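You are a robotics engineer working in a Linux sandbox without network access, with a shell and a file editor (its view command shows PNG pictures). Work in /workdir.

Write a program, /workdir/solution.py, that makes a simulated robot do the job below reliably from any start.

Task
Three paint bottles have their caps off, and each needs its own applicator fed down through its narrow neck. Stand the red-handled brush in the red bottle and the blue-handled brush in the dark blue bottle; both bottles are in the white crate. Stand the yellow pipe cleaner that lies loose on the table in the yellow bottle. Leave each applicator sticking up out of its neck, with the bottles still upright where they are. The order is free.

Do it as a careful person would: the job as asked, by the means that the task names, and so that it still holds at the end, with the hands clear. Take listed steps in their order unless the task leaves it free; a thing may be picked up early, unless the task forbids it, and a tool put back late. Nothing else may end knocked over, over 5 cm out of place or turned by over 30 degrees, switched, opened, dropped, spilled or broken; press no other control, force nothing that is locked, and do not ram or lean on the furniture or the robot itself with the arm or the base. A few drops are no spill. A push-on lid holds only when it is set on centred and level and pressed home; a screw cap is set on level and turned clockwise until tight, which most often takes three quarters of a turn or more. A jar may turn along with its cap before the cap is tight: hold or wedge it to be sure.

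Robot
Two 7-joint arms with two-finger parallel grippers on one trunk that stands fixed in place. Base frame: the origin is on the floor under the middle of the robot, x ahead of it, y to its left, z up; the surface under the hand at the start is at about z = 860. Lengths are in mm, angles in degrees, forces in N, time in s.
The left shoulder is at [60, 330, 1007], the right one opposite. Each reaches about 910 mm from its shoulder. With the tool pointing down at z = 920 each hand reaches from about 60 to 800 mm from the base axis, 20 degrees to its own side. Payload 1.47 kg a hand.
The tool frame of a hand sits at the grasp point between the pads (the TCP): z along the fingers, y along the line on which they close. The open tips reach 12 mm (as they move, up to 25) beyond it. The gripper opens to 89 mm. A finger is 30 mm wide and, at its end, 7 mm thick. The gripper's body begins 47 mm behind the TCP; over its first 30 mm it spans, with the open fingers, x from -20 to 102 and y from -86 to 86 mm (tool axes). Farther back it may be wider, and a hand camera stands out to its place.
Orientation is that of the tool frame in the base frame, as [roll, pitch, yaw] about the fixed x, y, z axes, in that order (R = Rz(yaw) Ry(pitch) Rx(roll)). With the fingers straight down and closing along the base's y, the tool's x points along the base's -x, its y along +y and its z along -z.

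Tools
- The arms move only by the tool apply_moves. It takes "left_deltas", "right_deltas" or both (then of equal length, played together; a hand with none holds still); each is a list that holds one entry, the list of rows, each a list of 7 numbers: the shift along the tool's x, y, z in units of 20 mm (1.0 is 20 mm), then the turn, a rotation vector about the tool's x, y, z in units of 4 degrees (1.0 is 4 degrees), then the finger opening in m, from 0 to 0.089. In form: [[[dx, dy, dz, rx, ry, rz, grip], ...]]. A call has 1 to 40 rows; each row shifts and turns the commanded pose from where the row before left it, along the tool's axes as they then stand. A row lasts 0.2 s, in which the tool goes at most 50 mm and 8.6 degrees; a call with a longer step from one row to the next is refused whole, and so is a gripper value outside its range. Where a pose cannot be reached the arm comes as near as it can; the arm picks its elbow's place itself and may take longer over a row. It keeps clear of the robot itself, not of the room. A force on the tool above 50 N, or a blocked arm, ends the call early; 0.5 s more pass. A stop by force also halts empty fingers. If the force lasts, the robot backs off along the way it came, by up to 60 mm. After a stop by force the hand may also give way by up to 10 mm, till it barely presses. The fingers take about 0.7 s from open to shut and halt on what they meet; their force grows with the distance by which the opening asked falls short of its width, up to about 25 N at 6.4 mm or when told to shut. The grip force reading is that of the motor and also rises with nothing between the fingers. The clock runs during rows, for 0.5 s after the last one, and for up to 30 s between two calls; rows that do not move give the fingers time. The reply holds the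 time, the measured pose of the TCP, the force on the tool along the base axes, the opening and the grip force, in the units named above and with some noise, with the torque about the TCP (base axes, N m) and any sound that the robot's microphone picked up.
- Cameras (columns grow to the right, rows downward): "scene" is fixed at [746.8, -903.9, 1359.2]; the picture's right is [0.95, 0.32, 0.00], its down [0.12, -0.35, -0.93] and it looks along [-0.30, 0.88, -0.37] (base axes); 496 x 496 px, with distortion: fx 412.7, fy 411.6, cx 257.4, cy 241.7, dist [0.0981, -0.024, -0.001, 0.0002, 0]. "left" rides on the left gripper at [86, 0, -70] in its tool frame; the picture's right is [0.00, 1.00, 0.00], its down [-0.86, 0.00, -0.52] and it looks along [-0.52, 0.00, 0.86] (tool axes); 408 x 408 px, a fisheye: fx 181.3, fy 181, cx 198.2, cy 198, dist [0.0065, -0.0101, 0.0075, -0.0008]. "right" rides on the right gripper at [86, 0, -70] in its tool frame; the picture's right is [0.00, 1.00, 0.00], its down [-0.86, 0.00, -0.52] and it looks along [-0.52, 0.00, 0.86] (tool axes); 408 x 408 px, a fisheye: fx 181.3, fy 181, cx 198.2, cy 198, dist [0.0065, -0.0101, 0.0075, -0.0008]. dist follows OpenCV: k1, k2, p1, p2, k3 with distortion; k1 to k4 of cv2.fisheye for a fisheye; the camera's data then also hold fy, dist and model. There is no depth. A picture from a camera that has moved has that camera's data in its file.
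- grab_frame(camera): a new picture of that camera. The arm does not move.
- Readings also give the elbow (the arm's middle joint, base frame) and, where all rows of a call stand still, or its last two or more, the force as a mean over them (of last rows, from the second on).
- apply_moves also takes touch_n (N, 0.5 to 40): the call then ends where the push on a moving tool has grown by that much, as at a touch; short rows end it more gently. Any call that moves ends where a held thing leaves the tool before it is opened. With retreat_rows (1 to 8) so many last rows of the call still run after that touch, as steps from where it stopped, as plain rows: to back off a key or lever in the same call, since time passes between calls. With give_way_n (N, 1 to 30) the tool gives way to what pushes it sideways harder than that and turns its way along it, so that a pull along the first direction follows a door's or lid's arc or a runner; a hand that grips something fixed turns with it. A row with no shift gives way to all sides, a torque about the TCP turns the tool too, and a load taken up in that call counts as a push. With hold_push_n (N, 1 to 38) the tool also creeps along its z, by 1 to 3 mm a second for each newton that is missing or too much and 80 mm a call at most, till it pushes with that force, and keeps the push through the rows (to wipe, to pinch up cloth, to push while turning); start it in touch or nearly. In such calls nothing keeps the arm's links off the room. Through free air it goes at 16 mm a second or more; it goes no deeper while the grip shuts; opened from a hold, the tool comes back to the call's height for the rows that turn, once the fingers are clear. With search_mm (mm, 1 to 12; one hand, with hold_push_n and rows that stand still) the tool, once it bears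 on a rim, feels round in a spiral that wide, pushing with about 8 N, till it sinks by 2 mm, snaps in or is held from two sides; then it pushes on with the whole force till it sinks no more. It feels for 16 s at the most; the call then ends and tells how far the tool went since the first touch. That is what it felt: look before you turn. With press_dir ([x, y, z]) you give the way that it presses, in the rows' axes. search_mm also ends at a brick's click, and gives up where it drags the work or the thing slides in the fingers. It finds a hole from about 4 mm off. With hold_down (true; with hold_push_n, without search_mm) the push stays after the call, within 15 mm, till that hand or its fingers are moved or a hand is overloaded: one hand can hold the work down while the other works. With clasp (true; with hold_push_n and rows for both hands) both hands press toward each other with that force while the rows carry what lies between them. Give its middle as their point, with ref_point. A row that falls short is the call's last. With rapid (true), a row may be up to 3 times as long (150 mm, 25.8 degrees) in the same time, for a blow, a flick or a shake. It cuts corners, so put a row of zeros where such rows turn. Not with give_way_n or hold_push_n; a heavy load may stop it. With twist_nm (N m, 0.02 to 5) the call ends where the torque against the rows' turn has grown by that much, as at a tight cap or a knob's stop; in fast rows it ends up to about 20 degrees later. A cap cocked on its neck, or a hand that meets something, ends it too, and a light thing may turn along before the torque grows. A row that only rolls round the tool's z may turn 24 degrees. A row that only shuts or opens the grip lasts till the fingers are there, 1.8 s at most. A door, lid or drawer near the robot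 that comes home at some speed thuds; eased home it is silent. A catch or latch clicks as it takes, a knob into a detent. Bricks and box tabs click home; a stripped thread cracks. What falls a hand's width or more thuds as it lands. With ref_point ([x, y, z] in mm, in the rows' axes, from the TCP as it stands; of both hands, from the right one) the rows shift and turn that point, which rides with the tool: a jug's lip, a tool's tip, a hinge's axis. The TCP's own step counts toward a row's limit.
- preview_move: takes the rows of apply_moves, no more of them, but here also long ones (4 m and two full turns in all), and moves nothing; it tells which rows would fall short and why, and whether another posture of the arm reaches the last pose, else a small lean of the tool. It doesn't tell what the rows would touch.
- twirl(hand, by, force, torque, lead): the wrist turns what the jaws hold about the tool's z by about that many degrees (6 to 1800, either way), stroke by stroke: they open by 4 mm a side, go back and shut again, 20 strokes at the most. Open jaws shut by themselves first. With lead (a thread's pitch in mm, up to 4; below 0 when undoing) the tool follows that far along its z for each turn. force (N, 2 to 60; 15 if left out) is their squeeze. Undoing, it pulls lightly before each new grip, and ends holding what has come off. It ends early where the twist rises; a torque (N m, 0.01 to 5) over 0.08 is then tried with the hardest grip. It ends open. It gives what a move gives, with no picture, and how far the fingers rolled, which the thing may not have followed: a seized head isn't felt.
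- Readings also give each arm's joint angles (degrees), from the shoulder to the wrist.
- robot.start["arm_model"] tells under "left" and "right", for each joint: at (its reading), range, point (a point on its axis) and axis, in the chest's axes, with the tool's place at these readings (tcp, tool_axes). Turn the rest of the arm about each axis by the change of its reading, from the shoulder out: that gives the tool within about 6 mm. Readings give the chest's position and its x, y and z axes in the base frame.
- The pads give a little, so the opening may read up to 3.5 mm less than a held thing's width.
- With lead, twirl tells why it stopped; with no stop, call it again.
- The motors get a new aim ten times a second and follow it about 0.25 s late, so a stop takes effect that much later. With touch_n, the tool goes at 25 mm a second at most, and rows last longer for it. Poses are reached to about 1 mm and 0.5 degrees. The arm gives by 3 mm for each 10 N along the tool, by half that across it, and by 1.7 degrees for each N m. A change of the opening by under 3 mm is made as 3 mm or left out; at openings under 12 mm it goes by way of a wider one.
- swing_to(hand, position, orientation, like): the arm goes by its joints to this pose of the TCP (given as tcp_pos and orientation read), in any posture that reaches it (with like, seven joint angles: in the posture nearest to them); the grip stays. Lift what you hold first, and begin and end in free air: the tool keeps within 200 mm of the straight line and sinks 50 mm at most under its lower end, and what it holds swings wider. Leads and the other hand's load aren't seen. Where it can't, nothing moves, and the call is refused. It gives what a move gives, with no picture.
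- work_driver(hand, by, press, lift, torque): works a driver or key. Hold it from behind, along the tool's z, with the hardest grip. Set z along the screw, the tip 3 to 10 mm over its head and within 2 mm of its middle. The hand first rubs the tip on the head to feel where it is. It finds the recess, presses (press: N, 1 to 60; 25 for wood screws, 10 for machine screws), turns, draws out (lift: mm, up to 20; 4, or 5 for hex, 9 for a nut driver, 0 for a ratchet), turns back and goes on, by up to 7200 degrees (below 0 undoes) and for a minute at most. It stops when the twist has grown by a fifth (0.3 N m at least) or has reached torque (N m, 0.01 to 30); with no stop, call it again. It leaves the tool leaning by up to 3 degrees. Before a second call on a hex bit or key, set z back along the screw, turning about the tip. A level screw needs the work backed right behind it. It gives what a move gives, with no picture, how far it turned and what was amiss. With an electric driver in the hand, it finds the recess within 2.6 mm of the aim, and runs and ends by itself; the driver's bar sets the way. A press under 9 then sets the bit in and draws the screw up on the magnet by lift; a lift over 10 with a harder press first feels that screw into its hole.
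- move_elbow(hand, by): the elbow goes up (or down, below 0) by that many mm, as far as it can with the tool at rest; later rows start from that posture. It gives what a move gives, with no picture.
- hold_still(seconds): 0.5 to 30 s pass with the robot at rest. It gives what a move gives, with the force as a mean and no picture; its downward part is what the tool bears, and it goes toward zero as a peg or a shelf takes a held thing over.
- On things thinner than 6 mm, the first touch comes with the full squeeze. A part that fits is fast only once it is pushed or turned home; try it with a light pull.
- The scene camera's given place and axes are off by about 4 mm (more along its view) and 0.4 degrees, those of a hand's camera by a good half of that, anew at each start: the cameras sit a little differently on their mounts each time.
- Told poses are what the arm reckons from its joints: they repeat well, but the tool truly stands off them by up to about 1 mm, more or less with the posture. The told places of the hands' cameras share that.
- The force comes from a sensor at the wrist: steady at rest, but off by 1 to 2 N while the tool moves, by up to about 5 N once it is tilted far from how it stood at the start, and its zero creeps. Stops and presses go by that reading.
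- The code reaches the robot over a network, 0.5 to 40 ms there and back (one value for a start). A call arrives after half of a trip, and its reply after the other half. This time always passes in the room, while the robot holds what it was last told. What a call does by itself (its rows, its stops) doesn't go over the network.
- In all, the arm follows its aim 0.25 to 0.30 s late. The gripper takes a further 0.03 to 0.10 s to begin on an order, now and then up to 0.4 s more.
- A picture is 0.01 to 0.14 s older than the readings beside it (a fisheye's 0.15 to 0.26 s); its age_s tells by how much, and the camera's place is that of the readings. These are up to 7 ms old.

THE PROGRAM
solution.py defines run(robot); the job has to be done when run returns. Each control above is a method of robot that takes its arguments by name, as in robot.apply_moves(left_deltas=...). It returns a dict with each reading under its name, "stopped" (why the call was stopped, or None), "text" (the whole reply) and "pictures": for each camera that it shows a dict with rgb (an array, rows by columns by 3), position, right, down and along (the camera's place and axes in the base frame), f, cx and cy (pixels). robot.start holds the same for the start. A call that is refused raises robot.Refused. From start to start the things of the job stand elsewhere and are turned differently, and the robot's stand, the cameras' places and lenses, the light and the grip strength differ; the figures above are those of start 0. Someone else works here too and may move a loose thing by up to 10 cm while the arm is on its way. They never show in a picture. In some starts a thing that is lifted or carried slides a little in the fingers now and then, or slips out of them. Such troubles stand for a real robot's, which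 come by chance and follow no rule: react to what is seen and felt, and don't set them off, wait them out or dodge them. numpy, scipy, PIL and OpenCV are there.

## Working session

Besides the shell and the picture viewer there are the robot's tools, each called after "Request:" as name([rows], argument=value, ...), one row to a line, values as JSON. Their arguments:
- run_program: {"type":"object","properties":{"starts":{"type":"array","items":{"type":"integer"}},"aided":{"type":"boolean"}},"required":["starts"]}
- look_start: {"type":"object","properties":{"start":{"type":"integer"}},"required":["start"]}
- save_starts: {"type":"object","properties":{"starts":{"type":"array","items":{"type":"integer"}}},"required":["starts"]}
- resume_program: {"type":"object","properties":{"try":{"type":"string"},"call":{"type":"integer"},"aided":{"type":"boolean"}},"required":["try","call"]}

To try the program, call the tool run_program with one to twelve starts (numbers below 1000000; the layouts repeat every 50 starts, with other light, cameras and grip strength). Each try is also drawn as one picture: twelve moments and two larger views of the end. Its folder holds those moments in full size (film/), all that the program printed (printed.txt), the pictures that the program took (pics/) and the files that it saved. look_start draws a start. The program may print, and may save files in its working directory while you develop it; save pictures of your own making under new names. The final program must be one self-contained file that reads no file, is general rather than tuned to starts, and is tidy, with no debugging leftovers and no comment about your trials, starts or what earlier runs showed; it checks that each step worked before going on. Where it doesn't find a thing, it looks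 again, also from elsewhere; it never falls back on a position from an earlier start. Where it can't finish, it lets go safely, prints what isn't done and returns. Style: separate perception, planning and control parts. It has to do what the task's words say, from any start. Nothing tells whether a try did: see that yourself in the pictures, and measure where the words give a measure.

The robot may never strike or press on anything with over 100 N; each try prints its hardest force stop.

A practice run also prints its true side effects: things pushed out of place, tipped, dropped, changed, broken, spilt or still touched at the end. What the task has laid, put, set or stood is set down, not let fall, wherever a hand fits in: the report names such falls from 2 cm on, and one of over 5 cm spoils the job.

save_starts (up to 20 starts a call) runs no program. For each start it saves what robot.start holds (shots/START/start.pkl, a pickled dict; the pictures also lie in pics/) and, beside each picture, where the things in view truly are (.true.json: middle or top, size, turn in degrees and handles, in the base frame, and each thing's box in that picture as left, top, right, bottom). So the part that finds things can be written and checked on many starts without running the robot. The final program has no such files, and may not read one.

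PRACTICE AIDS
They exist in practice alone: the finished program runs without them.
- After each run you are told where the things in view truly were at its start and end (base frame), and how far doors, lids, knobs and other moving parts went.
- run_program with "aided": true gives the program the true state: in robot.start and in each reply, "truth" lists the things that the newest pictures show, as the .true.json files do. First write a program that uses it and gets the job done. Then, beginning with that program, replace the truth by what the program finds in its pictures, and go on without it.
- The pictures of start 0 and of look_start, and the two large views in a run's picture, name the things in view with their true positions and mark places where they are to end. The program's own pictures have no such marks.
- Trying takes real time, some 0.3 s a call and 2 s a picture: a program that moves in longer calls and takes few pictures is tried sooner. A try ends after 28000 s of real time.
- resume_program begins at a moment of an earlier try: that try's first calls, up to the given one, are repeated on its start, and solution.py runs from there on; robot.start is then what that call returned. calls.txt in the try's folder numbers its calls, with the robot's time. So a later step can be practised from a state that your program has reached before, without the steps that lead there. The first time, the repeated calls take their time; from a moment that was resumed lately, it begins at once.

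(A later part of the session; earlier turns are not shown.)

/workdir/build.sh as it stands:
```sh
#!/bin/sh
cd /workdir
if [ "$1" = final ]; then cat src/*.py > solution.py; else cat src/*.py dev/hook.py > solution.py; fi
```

```bash
cd /workdir && ./build.sh && python3 -c "import solution" && echo ok
```

```text
ok
```

Request:
run_program(starts=[2], aided=true)

```text
start 2: the program ran to its end; ended at 776 s after 504 calls; force stops 0; side effects: none; picture: runs/008_start2/film.png
truly, at the start (base frame, mm): art brush middle [369.0, 37.0, 865.0], turned 18.0 degrees; paint red top [800.0, 87.0, 871.0], turned 180.0 degrees; art brush middle [276.0, 136.0, 865.0], turned 173.0 degrees; paint blue top [848.0, 124.0, 871.0], turned 180.0 degrees; pipe cleaner middle [226.0, -172.0, 855.0], turned 90.0 degrees; paint yellow top [363.0, -183.0, 864.0], turned 62.0 degrees; paint bottle middle [363.0, -183.0, 933.0], turned 62.0 degrees; paint bowl middle [543.0, -153.0, 918.0], turned 180.0 degrees; paint bowl middle [543.0, -153.0, 910.0], turned 180.0 degrees; paint bowl middle [543.0, -153.0, 903.0], turned 180.0 degrees; paint bowl middle [543.0, -153.0, 895.0], turned 180.0 degrees; paint bowl middle [543.0, -153.0, 888.0], turned 180.0 degrees; left snap tab of the clear bead box middle [488.0, -313.0, 890.0], turned to -0.0 degrees (shut 0.0, open 60.0); scribbled scrap middle [474.0, 209.0, 860.0], turned -152.0 degrees; mixing pot middle [500.0, 345.0, 890.0], turned 180.0 degrees; craft feather middle [667.0, -160.0, 931.0], turned 147.0 degrees
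truly, at the end (base frame, mm): art brush middle [799.0, 83.0, 983.0], turned 64.0 degrees; paint red top [800.0, 87.0, 871.0], turned 180.0 degrees; art brush middle [389.0, 120.0, 864.0], turned -179.0 degrees; paint blue top [848.0, 124.0, 871.0], turned 180.0 degrees; pipe cleaner middle [384.0, -8.0, 863.0], turned -89.0 degrees; paint yellow top [363.0, -183.0, 864.0], turned 62.0 degrees; right snap tab of the clear bead box middle [492.0, -453.0, 890.0], turned to -0.0 degrees (shut 0.0, open 60.0); mixing pot middle [500.0, 345.0, 890.0], turned 180.0 degrees; left snap tab of the clear bead box middle [488.0, -313.0, 890.0], turned to -0.0 degrees (shut 0.0, open 60.0); clear bead box lid middle [545.0, -381.0, 892.0], turned to -0.0 degrees (shut 0.0, open 100.0); wooden plaque middle [510.0, 560.0, 864.0], turned 180.0 degrees; left snap tab of the frosted bead box middle [510.0, -643.0, 890.0], turned to -0.0 degrees (shut 0.0, open 60.0); paint bottle middle [363.0, -183.0, 933.0], turned 62.0 degrees; wooden stirrer middle [550.0, 490.0, 861.0], turned 176.0 degrees; clear bead box middle [544.0, -381.0, 875.0], turned -179.0 degrees; rubber stamp middle [490.0, 680.0, 899.0], turned -102.0 degrees
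truly, parts that move: left snap tab of the clear bead box turns from 0 (shut) to 60 (open) degrees: -0 at the start, -0 to -0 on the way, -0 at the end; right snap tab of the clear bead box turns from 0 (shut) to 60 (open) degrees: -0 at the start, -0 to -0 on the way, -0 at the end; clear bead box lid turns from 0 (shut) to 100 (open) degrees: -0 at the start, -0 to -0 on the way, -0 at the end; left snap tab of the frosted bead box turns from 0 (shut) to 60 (open) degrees: -0 at the start, -0 to -0 on the way, -0 at the end; craft glue pump slides from 0 (shut) to 13 (open) mm: -0 at the start, -0 to -0 on the way, -0 at the end
78.0, 1277.4] q [54, -12, 4, 109, 3, 22, -2] F [0.7, 0.2, -0.4] w 3.6 
  #499 766s swing persist/let_go/lay_down/travel/swing l [291.3, -0.2, 1088.7] q [69, -25, 0, 127, -29, 69, -102] F [0.5, 0.4, 0.6] w 3.6 
  #500 767s apply persist/let_go/lay_down/line l [292.8, 0.5, 913.9] q [63, -15, 1, 147, -41, 42, -84] F [0.2, 0.5, 0.4] w 3.6 
  #501 771s apply persist/let_go/lay_down/feel l [292.2, -0.4, 890.3] q [62, -12, 1, 148, -44, 38, -80] F [0.3, 0.4, 0.7] w 3.6 
  #502 772s apply persist/let_go/lay_down/open l [292.3, -0.5, 890.4] q [62, -12, 1, 148, -44, 38, -80] F [0.4, 0.4, 0.6] w 30.0 
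  #503 774s apply persist/let_go/lay_down/line l [291.8, -1.2, 1085.5] q [68, -25, 0, 128, -29, 68, -101] F [0.4, 0.3, 0.6] w 30.0 
  #504 776s swing persist/rest/park/travel/swing l [329.2, 470.3, 1199.9] q [-27, -40, 0, 117, 1, 88, -8] F [-0.2, 0.2, 0.5] w 30.0 
Not done: the blue brush does not stand in the blue bottle.
Not done: the pipe cleaner does not stand in the yellow bottle.
cpu 146.0



............................................................................................................................................................................................................................................................................................................................................................................................................................................................................................................................................................................................................................................................................................................................................................................................................................................................................................................................................................................................................................................................................................................................................................................................................................................................................................................................................................................................................................................................................................................................................................
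```

```bash
cd /workdir && grep -n "Setback\|Done\|Not done\|refused" runs/008_start2/printed.txt; head -120 runs/008_start2/printed.txt | cut -c1-190
```

```text
85:Setback: the blue brush is not to be seen in the left hand.
96:Setback: the blue brush is not to be seen in the left hand.
105:Setback: the blue brush is not to be seen in the left hand.
195:Setback: the blue brush is not to be seen in the left hand.
206:Setback: the blue brush is not to be seen in the left hand.
217:Setback: the blue brush is not to be seen in the left hand.
346:Setback: the pipe cleaner met something at the neck.
366:Setback: the pipe cleaner met something at the neck.
387:Setback: the pipe cleaner found no floor where it should, at a depth of 31 mm.
471:Setback: the pipe cleaner met something at the neck.
488:Setback: the pipe cleaner met something at the neck.
506:Setback: the pipe cleaner met something at the neck.
517:Not done: the blue brush does not stand in the blue bottle.
518:Not done: the pipe cleaner does not stand in the yellow bottle.
  #1 3s swing persist/<lambda>/stand/search_table/survey/travel/swing l [318.8, 292.6, 1109.6] q [4, -54, 0, 139, 3, 80, -15] F [0.1, 0.1, 0.1] w 88.8 
  #2 pic left persist/<lambda>/stand/search_table/survey/look
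  #3 7s swing persist/<lambda>/stand/search_table/survey/travel/swing r [319.3, -192.6, 1110.7] q [29, -48, 0, 136, -2, 76, 9] F [0.1, 0.1, 0.4] w 88.8 
  #4 pic right persist/<lambda>/stand/search_table/survey/look
  #5 9s swing persist/<lambda>/stand/search_table/survey/travel/swing l [388.9, 232.2, 1109.6] q [15, -38, 0, 131, 1, 72, -4] F [0.2, 0.2, 0.4] w 88.8 
  #6 pic left persist/<lambda>/stand/search_table/survey/look
  #7 10s swing persist/<lambda>/stand/search_table/survey/travel/swing r [389.5, -132.6, 1110.3] q [32, -29, 0, 125, -3, 69, 13] F [-0.4, 0.3, 0.2] w 88.8 
  #8 pic right persist/<lambda>/stand/search_table/survey/look
  #9 12s swing persist/<lambda>/stand/search_table/survey/travel/swing l [319.2, 172.1, 1109.9] q [32, -45, 1, 135, -2, 76, 13] F [0.1, 0.4, -0.1] w 88.8 
  #10 pic left persist/<lambda>/stand/search_table/survey/look
  #11 13s swing persist/<lambda>/stand/search_table/survey/travel/swing r [318.5, -71.8, 1110.1] q [46, -32, 1, 127, -6, 72, 29] F [-0.1, 0.3, 0.3] w 88.8 
  #12 pic right persist/<lambda>/stand/search_table/survey/look
  #13 15s swing persist/<lambda>/stand/search_table/survey/travel/swing l [458.7, 232.2, 1110.8] q [12, -24, 0, 122, 2, 68, -7] F [0.1, 0.1, 0.1] w 88.8 
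  #14 pic left persist/<lambda>/stand/search_table/survey/look
  #15 16s swing persist/<lambda>/stand/search_table/survey/travel/swing r [460.1, -133.0, 1109.5] q [26, -17, 0, 116, -1, 67, 7] F [-0.1, -0.1, 0.2] w 88.8 
  #16 pic right persist/<lambda>/stand/search_table/survey/look
  #17 47s swing persist/<lambda>/stand/measure_neck/park/travel/swing r [330.4, -469.0, 1199.8] q [-27, -40, -1, 116, 1, 88, -8] F [0.2, 0.1, -0.1] w 88.8 
  #18 49s swing persist/<lambda>/stand/measure_neck/search_crate/travel/swing l [728.7, 152.8, 1119.9] q [12, 10, 2, 106, 1, 8, -5] F [0.8, 0.1, 0.1] w 88.8 
  #19 pic left persist/<lambda>/stand/measure_neck/search_crate/look
  #20 50s swing persist/<lambda>/stand/measure_neck/search_crate/travel/swing l [779.7, 62.9, 1120.6] q [17, 25, 3, 85, -1, 14, -4] F [0.8, -0.5, -0.2] w 88.8 
  #21 pic left persist/<lambda>/stand/measure_neck/search_crate/look
  #22 51s swing persist/<lambda>/stand/measure_neck/search_crate/travel/swing l [730.0, -28.4, 1120.3] q [26, 24, 2, 87, 0, 13, -6] F [0.2, -0.6, -0.1] w 88.8 
  #23 pic left persist/<lambda>/stand/measure_neck/search_crate/look
  #24 54s swing persist/<lambda>/stand/measure_neck/travel/swing l [783.3, 109.9, 1084.7] q [16, 37, 0, 57, 1, 55, -10] F [0.3, -0.2, -0.2] w 88.8 
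  #25 pic left persist/<lambda>/stand/measure_neck/look
  #26 55s swing persist/<lambda>/stand/measure_neck/travel/swing l [798.7, 172.1, 1084.5] q [12, 37, 0, 57, 0, 55, 10] F [0.4, 0.4, -0.1] w 88.8 
  #27 pic left persist/<lambda>/stand/measure_neck/look
  #28 57s swing persist/<lambda>/stand/measure_neck/travel/swing l [838.7, 130.1, 1076.7] q [12, 38, 2, 64, -2, 31, 1] F [0.6, 0.1, 0.0] w 88.8 
  #29 pic left persist/<lambda>/stand/measure_neck/look
  #30 61s swing persist/<lambda>/stand/pick_up/park/travel/swing l [329.9, 469.4, 1199.8] q [-27, -40, 0, 116, 1, 88, -8] F [0.0, 0.2, 0.4] w 88.8 
  #31 63s swing persist/<lambda>/stand/pick_up/pinch/travel/swing/swing r [449.7, -193.2, 1166.2] q [18, -16, 0, 102, 0, 86, 32] F [-0.1, 0.0, -0.2] w 88.8 
  #32 65s swing persist/<lambda>/stand/pick_up/pinch/travel/swing/swing r [270.9, 139.2, 1084.4] q [63, 7, 2, 89, 0, 83, 73] F [0.5, -0.1, 0.0] w 88.8 
  #33 pic right persist/<lambda>/stand/pick_up/pinch/look
  #34 70s apply persist/<lambda>/stand/pick_up/pinch/open r [271.1, 137.4, 1085.0] q [63, 6, 2, 89, 0, 83, 73] F [0.3, 0.2, 0.3] w 23.6 
  #35 71s apply persist/<lambda>/stand/pick_up/pinch/line r [271.2, 136.8, 915.7] q [62, 11, 3, 112, 0, 56, 73] F [0.0, 0.0, 0.2] w 23.6 
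  #36 pic right persist/<lambda>/stand/pick_up/pinch/look
  #37 73s apply persist/<lambda>/stand/pick_up/pinch/settle/line r [270.9, 137.9, 898.5] q [62, 12, 3, 113, -1, 54, 74] F [0.0, 0.2, -0.1] w 23.6 
  #38 75s apply persist/<lambda>/stand/pick_up/pinch/feel r [270.5, 138.2, 885.4] q [62, 13, 3, 114, -1, 52, 74] F [0.0, 0.0, 0.4] w 23.6 stopped in row 10 (right hand): the force on the too
  #39 76s apply persist/<lambda>/stand/pick_up/pinch/grip r [270.5, 138.3, 885.4] q [62, 13, 3, 114, -1, 52, 74] F [0.0, 0.2, 0.1] w 8.8 
  #40 78s apply persist/<lambda>/stand/pick_up/pinch/line r [271.0, 138.2, 1084.8] q [60, 7, 5, 88, 0, 84, 74] F [0.0, 0.0, -0.2] w 8.8 
  #41 81s swing persist/<lambda>/stand/hand_over/offer/travel/swing r [283.1, 102.4, 1173.3] q [39, -9, 1, 106, 50, 79, -16] F [0.5, -0.4, 0.0] w 8.8 
  #42 84s swing persist/<lambda>/stand/hand_over/offer/travel/swing r [426.0, -20.8, 1169.1] q [18, -25, 0, 142, 105, 62, -121] F [1.2, -0.2, 0.1] w 8.8 
  #43 87s swing persist/<lambda>/stand/hand_over/offer/travel/swing l [318.5, 29.0, 1204.3] q [49, -54, 0, 151, 7, 21, -25] F [0.8, 0.2, -0.8] w 88.8 
  #44 pic left persist/<lambda>/stand/hand_over/offer/measure_load/look
  #45 88s apply persist/<lambda>/stand/hand_over/offer/measure_load/settle/line r [419.6, -46.9, 1169.6] q [16, -28, -2, 145, 101, 65, -119] F [1.3, -0.5, 0.2] w 8.8 
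  #46 89s apply persist/<lambda>/stand/hand_over/offer/measure_load/settle/line r [420.8, -45.4, 1169.6] q [16, -28, -2, 144, 102, 65, -119] F [1.3, -0.5, 0.5] w 8.8 
  #47 90s apply persist/<lambda>/stand/hand_over/offer/measure_load/settle/line r [420.9, -46.7, 1168.6] q [16, -28, -2, 144, 101, 65, -119] F [1.1, -0.4, -0.1] w 8.8 
  #48 pic left persist/<lambda>/stand/hand_over/offer/measure_load/look
  #49 92s apply persist/<lambda>/stand/hand_over/open l [318.2, 29.1, 1203.6] q [49, -54, 0, 151, 7, 20, -25] F [0.6, 0.2, -0.7] w 36.0 
  #50 93s swing persist/<lambda>/stand/hand_over/travel/swing l [380.0, 28.4, 1292.9] q [43, -40, -1, 129, 8, 31, -10] F [0.6, 0.0, -0.8] w 36.0 
  #51 94s apply persist/<lambda>/stand/hand_over/line l [406.2, -1.6, 1270.2] q [44, -34, 0, 129, 9, 24, -10] F [0.8, 0.4, -0.5] w 36.0 
  #52 95s apply persist/<lambda>/stand/hand_over/settle/line l [420.1, -17.2, 1259.2] q [44, -30, 0, 128, 9, 21, -10] F [0.8, 0.6, -0.5] w 36.0 
  #53 96s apply persist/<lambda>/stand/hand_over/grip l [420.2, -17.2, 1259.2] q [44, -30, 0, 128, 10, 21, -10] F [0.7, 0.2, -0.5] w 5.2 
  #54 97s apply persist/<lambda>/stand/hand_over/open r [420.7, -46.6, 1168.8] q [16, -28, -2, 144, 101, 65, -119] F [1.2, -0.4, 0.3] w 35.6 
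  #55 98s apply persist/<lambda>/stand/hand_over/line r [399.6, -133.8, 1167.9] q [10, -35, -13, 150, 88, 75, -115] F [0.9, -0.4, 0.4] w 35.6 
  #56 101s swing persist/<lambda>/stand/feed/aim/park/travel/swing r [329.5, -470.3, 1199.9] q [-28, -40, 0, 116, 1, 88, -8] F [-0.3, 0.1, 0.1] w 35.6 
  #57 103s swing persist/<lambda>/stand/feed/aim/travel/swing l [792.1, 141.0, 1248.7] q [14, 19, 0, 80, 0, 13, 0] F [0.9, 0.1, -0.7] w 5.2 
  #58 106s swing persist/<lambda>/stand/feed/aim/watch_feed/travel/swing/swing r [658.2, -347.2, 1193.3] q [-2, -3, 0, 99, 1, 44, -4] F [0.2, 0.1, -0.4] w 35.6 
  #59 108s swing persist/<lambda>/stand/feed/aim/watch_feed/travel/swing/swing r [784.3, 12.5, 1087.3] q [25, 33, 0, 83, 0, 1, 0] F [0.4, 0.0, 0.4] w 35.6 
  #60 pic right persist/<lambda>/stand/feed/aim/measure_load/look
  #61 109s apply persist/<lambda>/stand/feed/aim/measure_load/settle/line l [816.6, 133.8, 1249.3] q [14, 25, 0, 71, 0, 16, 0] F [0.8, 0.4, 0.0] w 5.2 
  #62 110s apply persist/<lambda>/stand/feed/aim/measure_load/settle/line l [817.4, 135.0, 1249.0] q [14, 26, 0, 71, 0, 16, 0] F [0.8, 0.4, -0.4] w 5.2 
  #63 111s apply persist/<lambda>/stand/feed/aim/measure_load/settle/line l [817.1, 134.9, 1249.7] q [14, 26, 0, 71, 0, 16, 0] F [1.1, 0.1, -0.6] w 5.2 
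  #64 pic right persist/<lambda>/stand/feed/aim/measure_load/look
  #65 113s swing persist/<lambda>/stand/feed/aim/park/travel/swing/swing r [657.7, -349.7, 1194.4] q [6, -3, -8, 100, 0, 44, -4] F [0.0, 0.1, 0.4] w 35.6 
  #66 115s swing persist/<lambda>/stand/feed/aim/park/travel/swing/swing r [328.7, -470.8, 1201.2] q [-27, -40, -1, 117, 1, 88, -8] F [0.0, 0.0, 0.0] w 35.6 
  #67 116s swing persist/<lambda>/stand/feed/aim/travel/swing l [785.9, 142.9, 1304.1] q [14, 19, 0, 71, 0, 22, 0] F [0.6, 0.0, -0.3] w 5.2 
  #68 118s swing persist/<lambda>/stand/feed/aim/watch_feed/travel/swing/swing r [658.1, -345.6, 1193.6] q [-3, -3, 1, 99, 0, 45, -3] F [0.1, 0.4, -0.4] w 35.6 
  #69 120s swing persist/<lambda>/stand/feed/aim/watch_feed/travel/swing/swing r [784.7, 10.9, 1087.6] q [25, 33, 0, 82, -1, 1, 1] F [0.0, -0.4, -0.1] w 35.6 
  #70 pic right persist/<lambda>/stand/feed/aim/measure_load/look
  #71 121s apply persist/<lambda>/stand/feed/aim/measure_load/settle/line l [810.4, 136.4, 1306.4] q [14, 26, 0, 60, 0, 26, 0] F [0.7, 0.3, -0.4] w 5.2 
  #72 123s apply persist/<lambda>/stand/feed/aim/measure_load/settle/line l [809.9, 137.8, 1310.4] q [14, 27, 0, 59, 0, 26, 0] F [0.7, 0.2, -0.5] w 5.2 
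  #73 124s apply persist/<lambda>/stand/feed/aim/measure_load/settle/line l [810.7, 136.4, 1305.8] q [14, 27, 0, 60, 0, 26, 0] F [0.8, 0.0, 0.0] w 5.2 
  #74 pic right persist/<lambda>/stand/feed/aim/measure_load/look
  #75 127s swing persist/<lambda>/stand/feed/aim/park/travel/swing/swing r [658.6, -348.4, 1193.9] q [6, -3, -7, 99, 0, 45, -3] F [-0.1, -0.2, 0.1] w 35.6 
  #76 129s swing persist/<lambda>/stand/feed/aim/park/travel/swing/swing r [330.9, -469.9, 1199.7] q [-27, -39, 0, 116, 1, 88, -8] F [-0.2, -0.1, -0.2] w 35.6 
  #77 130s swing persist/<lambda>/stand/feed/aim/travel/swing l [760.4, 149.4, 1319.7] q [14, 13, 0, 79, 0, 18, 0] F [0.8, 0.4, -0.1] w 5.2 
  #78 133s swing persist/<lambda>/stand/feed/aim/watch_feed/travel/swing/swing r [658.0, -346.2, 1192.3] q [-3, -3, 1, 100, 1, 44, -4] F [0.3, 0.1, 0.0] w 35.6 
  #79 136s swing persist/<lambda>/stand/feed/aim/watch_feed/travel/swing/swing r [785.2, 11.0, 1087.7] q [24, 33, 0, 82, 0, 1, 0] F [0.5, 0.2, -0.2] w 35.6 
  #80 pic right persist/<lambda>/stand/feed/aim/measure_load/look
  #81 137s apply persist/<lambda>/stand/feed/aim/measure_load/settle/line l [786.5, 142.7, 1319.9] q [14, 20, 0, 70, 0, 20, 0] F [0.9, 0.1, 0.2] w 5.2 
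  #82 138s apply persist/<lambda>/stand/feed/aim/measure_load/settle/line l [785.0, 144.1, 1319.2] q [14, 19, 0, 71, 0, 20, 0] F [0.7, 0.0, -0.3] w 5.2 
  #83 138s apply persist/<lambda>/stand/feed/aim/measure_load/settle/line l [786.6, 142.2, 1319.1] q [14, 20, 0, 70, 0, 21, 0] F [0.7, 0.3, -0.2] w 5.2 
  #84 pic right persist/<lambda>/stand/feed/aim/measure_load/look
Setback: the blue brush is not to be seen in the left hand.
  #85 141s swing persist/<lambda>/stand/feed/aim/park/travel/swing/swing r [657.8, -350.5, 1193.4] q [6, -3, -8, 99, 0, 44, -4] F [-0.1, 0.1, -0.1] w 35.6 
  #86 143s swing persist/<lambda>/stand/feed/aim/park/travel/swing/swing r [330.8, -470.0, 1199.8] q [-28, -40, 0, 116, 1, 88, -8] F [0.2, 0.1, 0.0] w 35.6 
  #87 144s swing persist/<lambda>/stand/feed/aim/travel/swing l [760.4, 149.7, 1319.8] q [14, 13, 0, 79, 0, 18, 0] F [0.4, 0.1, -0.1] w 5.2 
  #88 147s swing persist/<lambda>/stand/feed/aim/watch_feed/travel/swing/swing r [658.1, -347.9, 1192.0] q [-3, -3, 1, 100, 0, 44, -4] F [0.2, 0.1, -0.1] w 35.6 
  #89 148s swing persist/<lambda>/stand/feed/aim/watch_feed/travel/swing/swing r [783.9, 11.4, 1087.9] q [25, 33, 0, 83, 0, 1, 0] F [0.5, 0.3, 0.4] w 35.6 
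  #90 pic right persist/<lambda>/stand/feed/aim/measure_load/look
  #91 150s apply persist/<lambda>/stand/feed/aim/measure_load/settle/line l [785.2, 141.8, 1318.9] q [14, 19, 0, 71, 0, 20, 0] F [0.6, 0.3, -0.5] w 5.2 
  #92 150s apply persist/<lambda>/stand/feed/aim/measure_load/settle/line l [786.4, 143.6, 1320.9] q [14, 20, 0, 70, 0, 21, 0] F [0.9, 0.4, 0.0] w 5.2 
  #93 151s apply persist/<lambda>/stand/feed/aim/measure_load/settle/line l [785.6, 142.2, 1318.8] q [14, 19, 0, 71, 0, 20, 0] F [0.9, -0.1, -0.1] w 5.2 
  #94 pic right persist/<lambda>/stand/feed/aim/measure_load/look
Setback: the blue brush is not to be seen in the left hand.
  #95 154s swing persist/<lambda>/stand/feed/aim/park/travel/swing/swing r [658.8, -347.0, 1192.6] q [5, -3, -7, 99, 0, 44, -3] F [0.1, 0.0, -0.1] w 35.6 
  #96 156s swing persist/<lambda>/stand/feed/aim/park/travel/swing/swing r [330.7, -470.2, 1199.7] q [-27, -39, -1, 116, 1, 88, -8] F [0.2, 0.0, 0.0] w 35.6 
  #97 157s swing persist/<lambda>/stand/feed/aim/travel/swing l [760.5, 150.3, 1318.5] q [14, 13, 0, 79, 0, 18, 0] F [0.8, 0.3, -0.1] w 5.2 
  #98 160s swing persist/<lambda>/stand/feed/aim/watch_feed/travel/swing/swing r [660.1, -344.9, 1192.3] q [-2, -2, 0, 99, 1, 45, -4] F [0.4, -0.1, -0.1] w 35.6 
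  #99 161s swing persist/<lambda>/stand/feed/aim/watch_feed/travel/swing/swing r [784.6, 13.1, 1086.0] q [25, 34, 0, 82, 0, 1, 1] F [0.0, 0.0, 0.0] w 35.6 
  #100 pic right persist/<lambda>/stand/feed/aim/measure_load/look
  #101 162s apply persist/<lambda>/stand/feed/aim/measure_load/settle/line l [785.9, 142.9, 1319.7] q [14, 19, 0, 70, 0, 20, 0] F [0.7, 0.4, -0.1] w 5.2 
  #102 pic right persist/<lambda>/stand/feed/aim/measure_load/look
Setback: the blue brush is not to be seen in the left hand.
  #103 165s swing persist/let_go/lay_down/park/travel/swing/swing r [659.4, -350.2, 1192.4] q [6, -3, -8, 100, 0, 44, -3] F [0.1, 0.1, 0.1] w 35.6 
  #104 166s swing persist/let_go/lay_down/park/travel/swing/swing r [330.6, -470.7, 1200.1] q [-27, -40, 0, 117, 1, 87, -8] F [0.0, -0.1, 0.0] w 35.6 
  #105 168s swing persist/let_go/lay_down/travel/swing l [786.3, 142.0, 1379.4] q [14, 26, 0, 51, 0, 34, 0] F [0.9, 0.0, -0.3] w 5.2 
  #106 170s swing persist/let_go/lay_down/travel/swing/swing l [498.3, -113.0, 1217.1] q [46, 4, 3, 86, -18, 54, -42] F [0.4, 0.2, 0.2] w 5.2 
  #107 172s swing persist/let_go/lay_down/travel/swing/swing l [222.0, -59.7, 1089.6] q [84, -17, 0, 120, -34, 75, -86] F [0.3, 0.1, 0.4] w 5.2 
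  #108 173s apply persist/let_go/lay_down/line l [221.8, -60.2, 914.0] q [80, -7, 0, 138, -43, 52, -69] F [0.1, 0.0, 1.1] w 5.2 
  #109 176s apply persist/let_go/lay_down/feel l [222.1, -59.4, 889.5] q [79, -4, 0, 140, -46, 48, -66] F [0.3, 0.4, 0.8] w 5.2 
  #110 177s apply persist/let_go/lay_down/open l [222.1, -59.3, 889.5] q [79, -4, 0, 140, -46, 48, -66] F [0.2, 0.5, 0.9] w 30.0 
  #111 179s apply persist/let_go/lay_down/line l [222.9, -59.6, 1085.2] q [83, -17, 1, 121, -34, 74, -86] F [0.3, -0.2, 0.3] w 30.0 
  #112 180s apply persist/<lambda>/stand/search_table/survey/open l [222.9, -59.8, 1085.1] q [83, -17, 1, 121, -34, 74, -86] F [0.2, 0.1, 0.6] w 88.8 
  #113 183s swing persist/<lambda>/stand/search_table/survey/travel/swing l [318.6, 292.7, 1110.3] q [5, -54, 0, 139, 3, 80, -14] F [-0.4, 0.1, 0.7] w 88.8 
  #114 pic left persist/<lambda>/stand/search_table/survey/look
  #115 185s apply persist/<lambda>/stand/search_table/survey/open r [330.7, -470.4, 1199.9] q [-27, -40, 0, 116, 1, 88, -8] F [0.0, -0.2, 0.1] w 88.8 
  #116 187s swing persist/<lambda>/stand/search_table/survey/travel/swing r [318.9, -192.2, 1110.1] q [29, -48, 0, 136, -2, 77, 10] F [0.1, 0.1, 0.0] w 88.8 
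  #117 pic right persist/<lambda>/stand/search_table/survey/look
```

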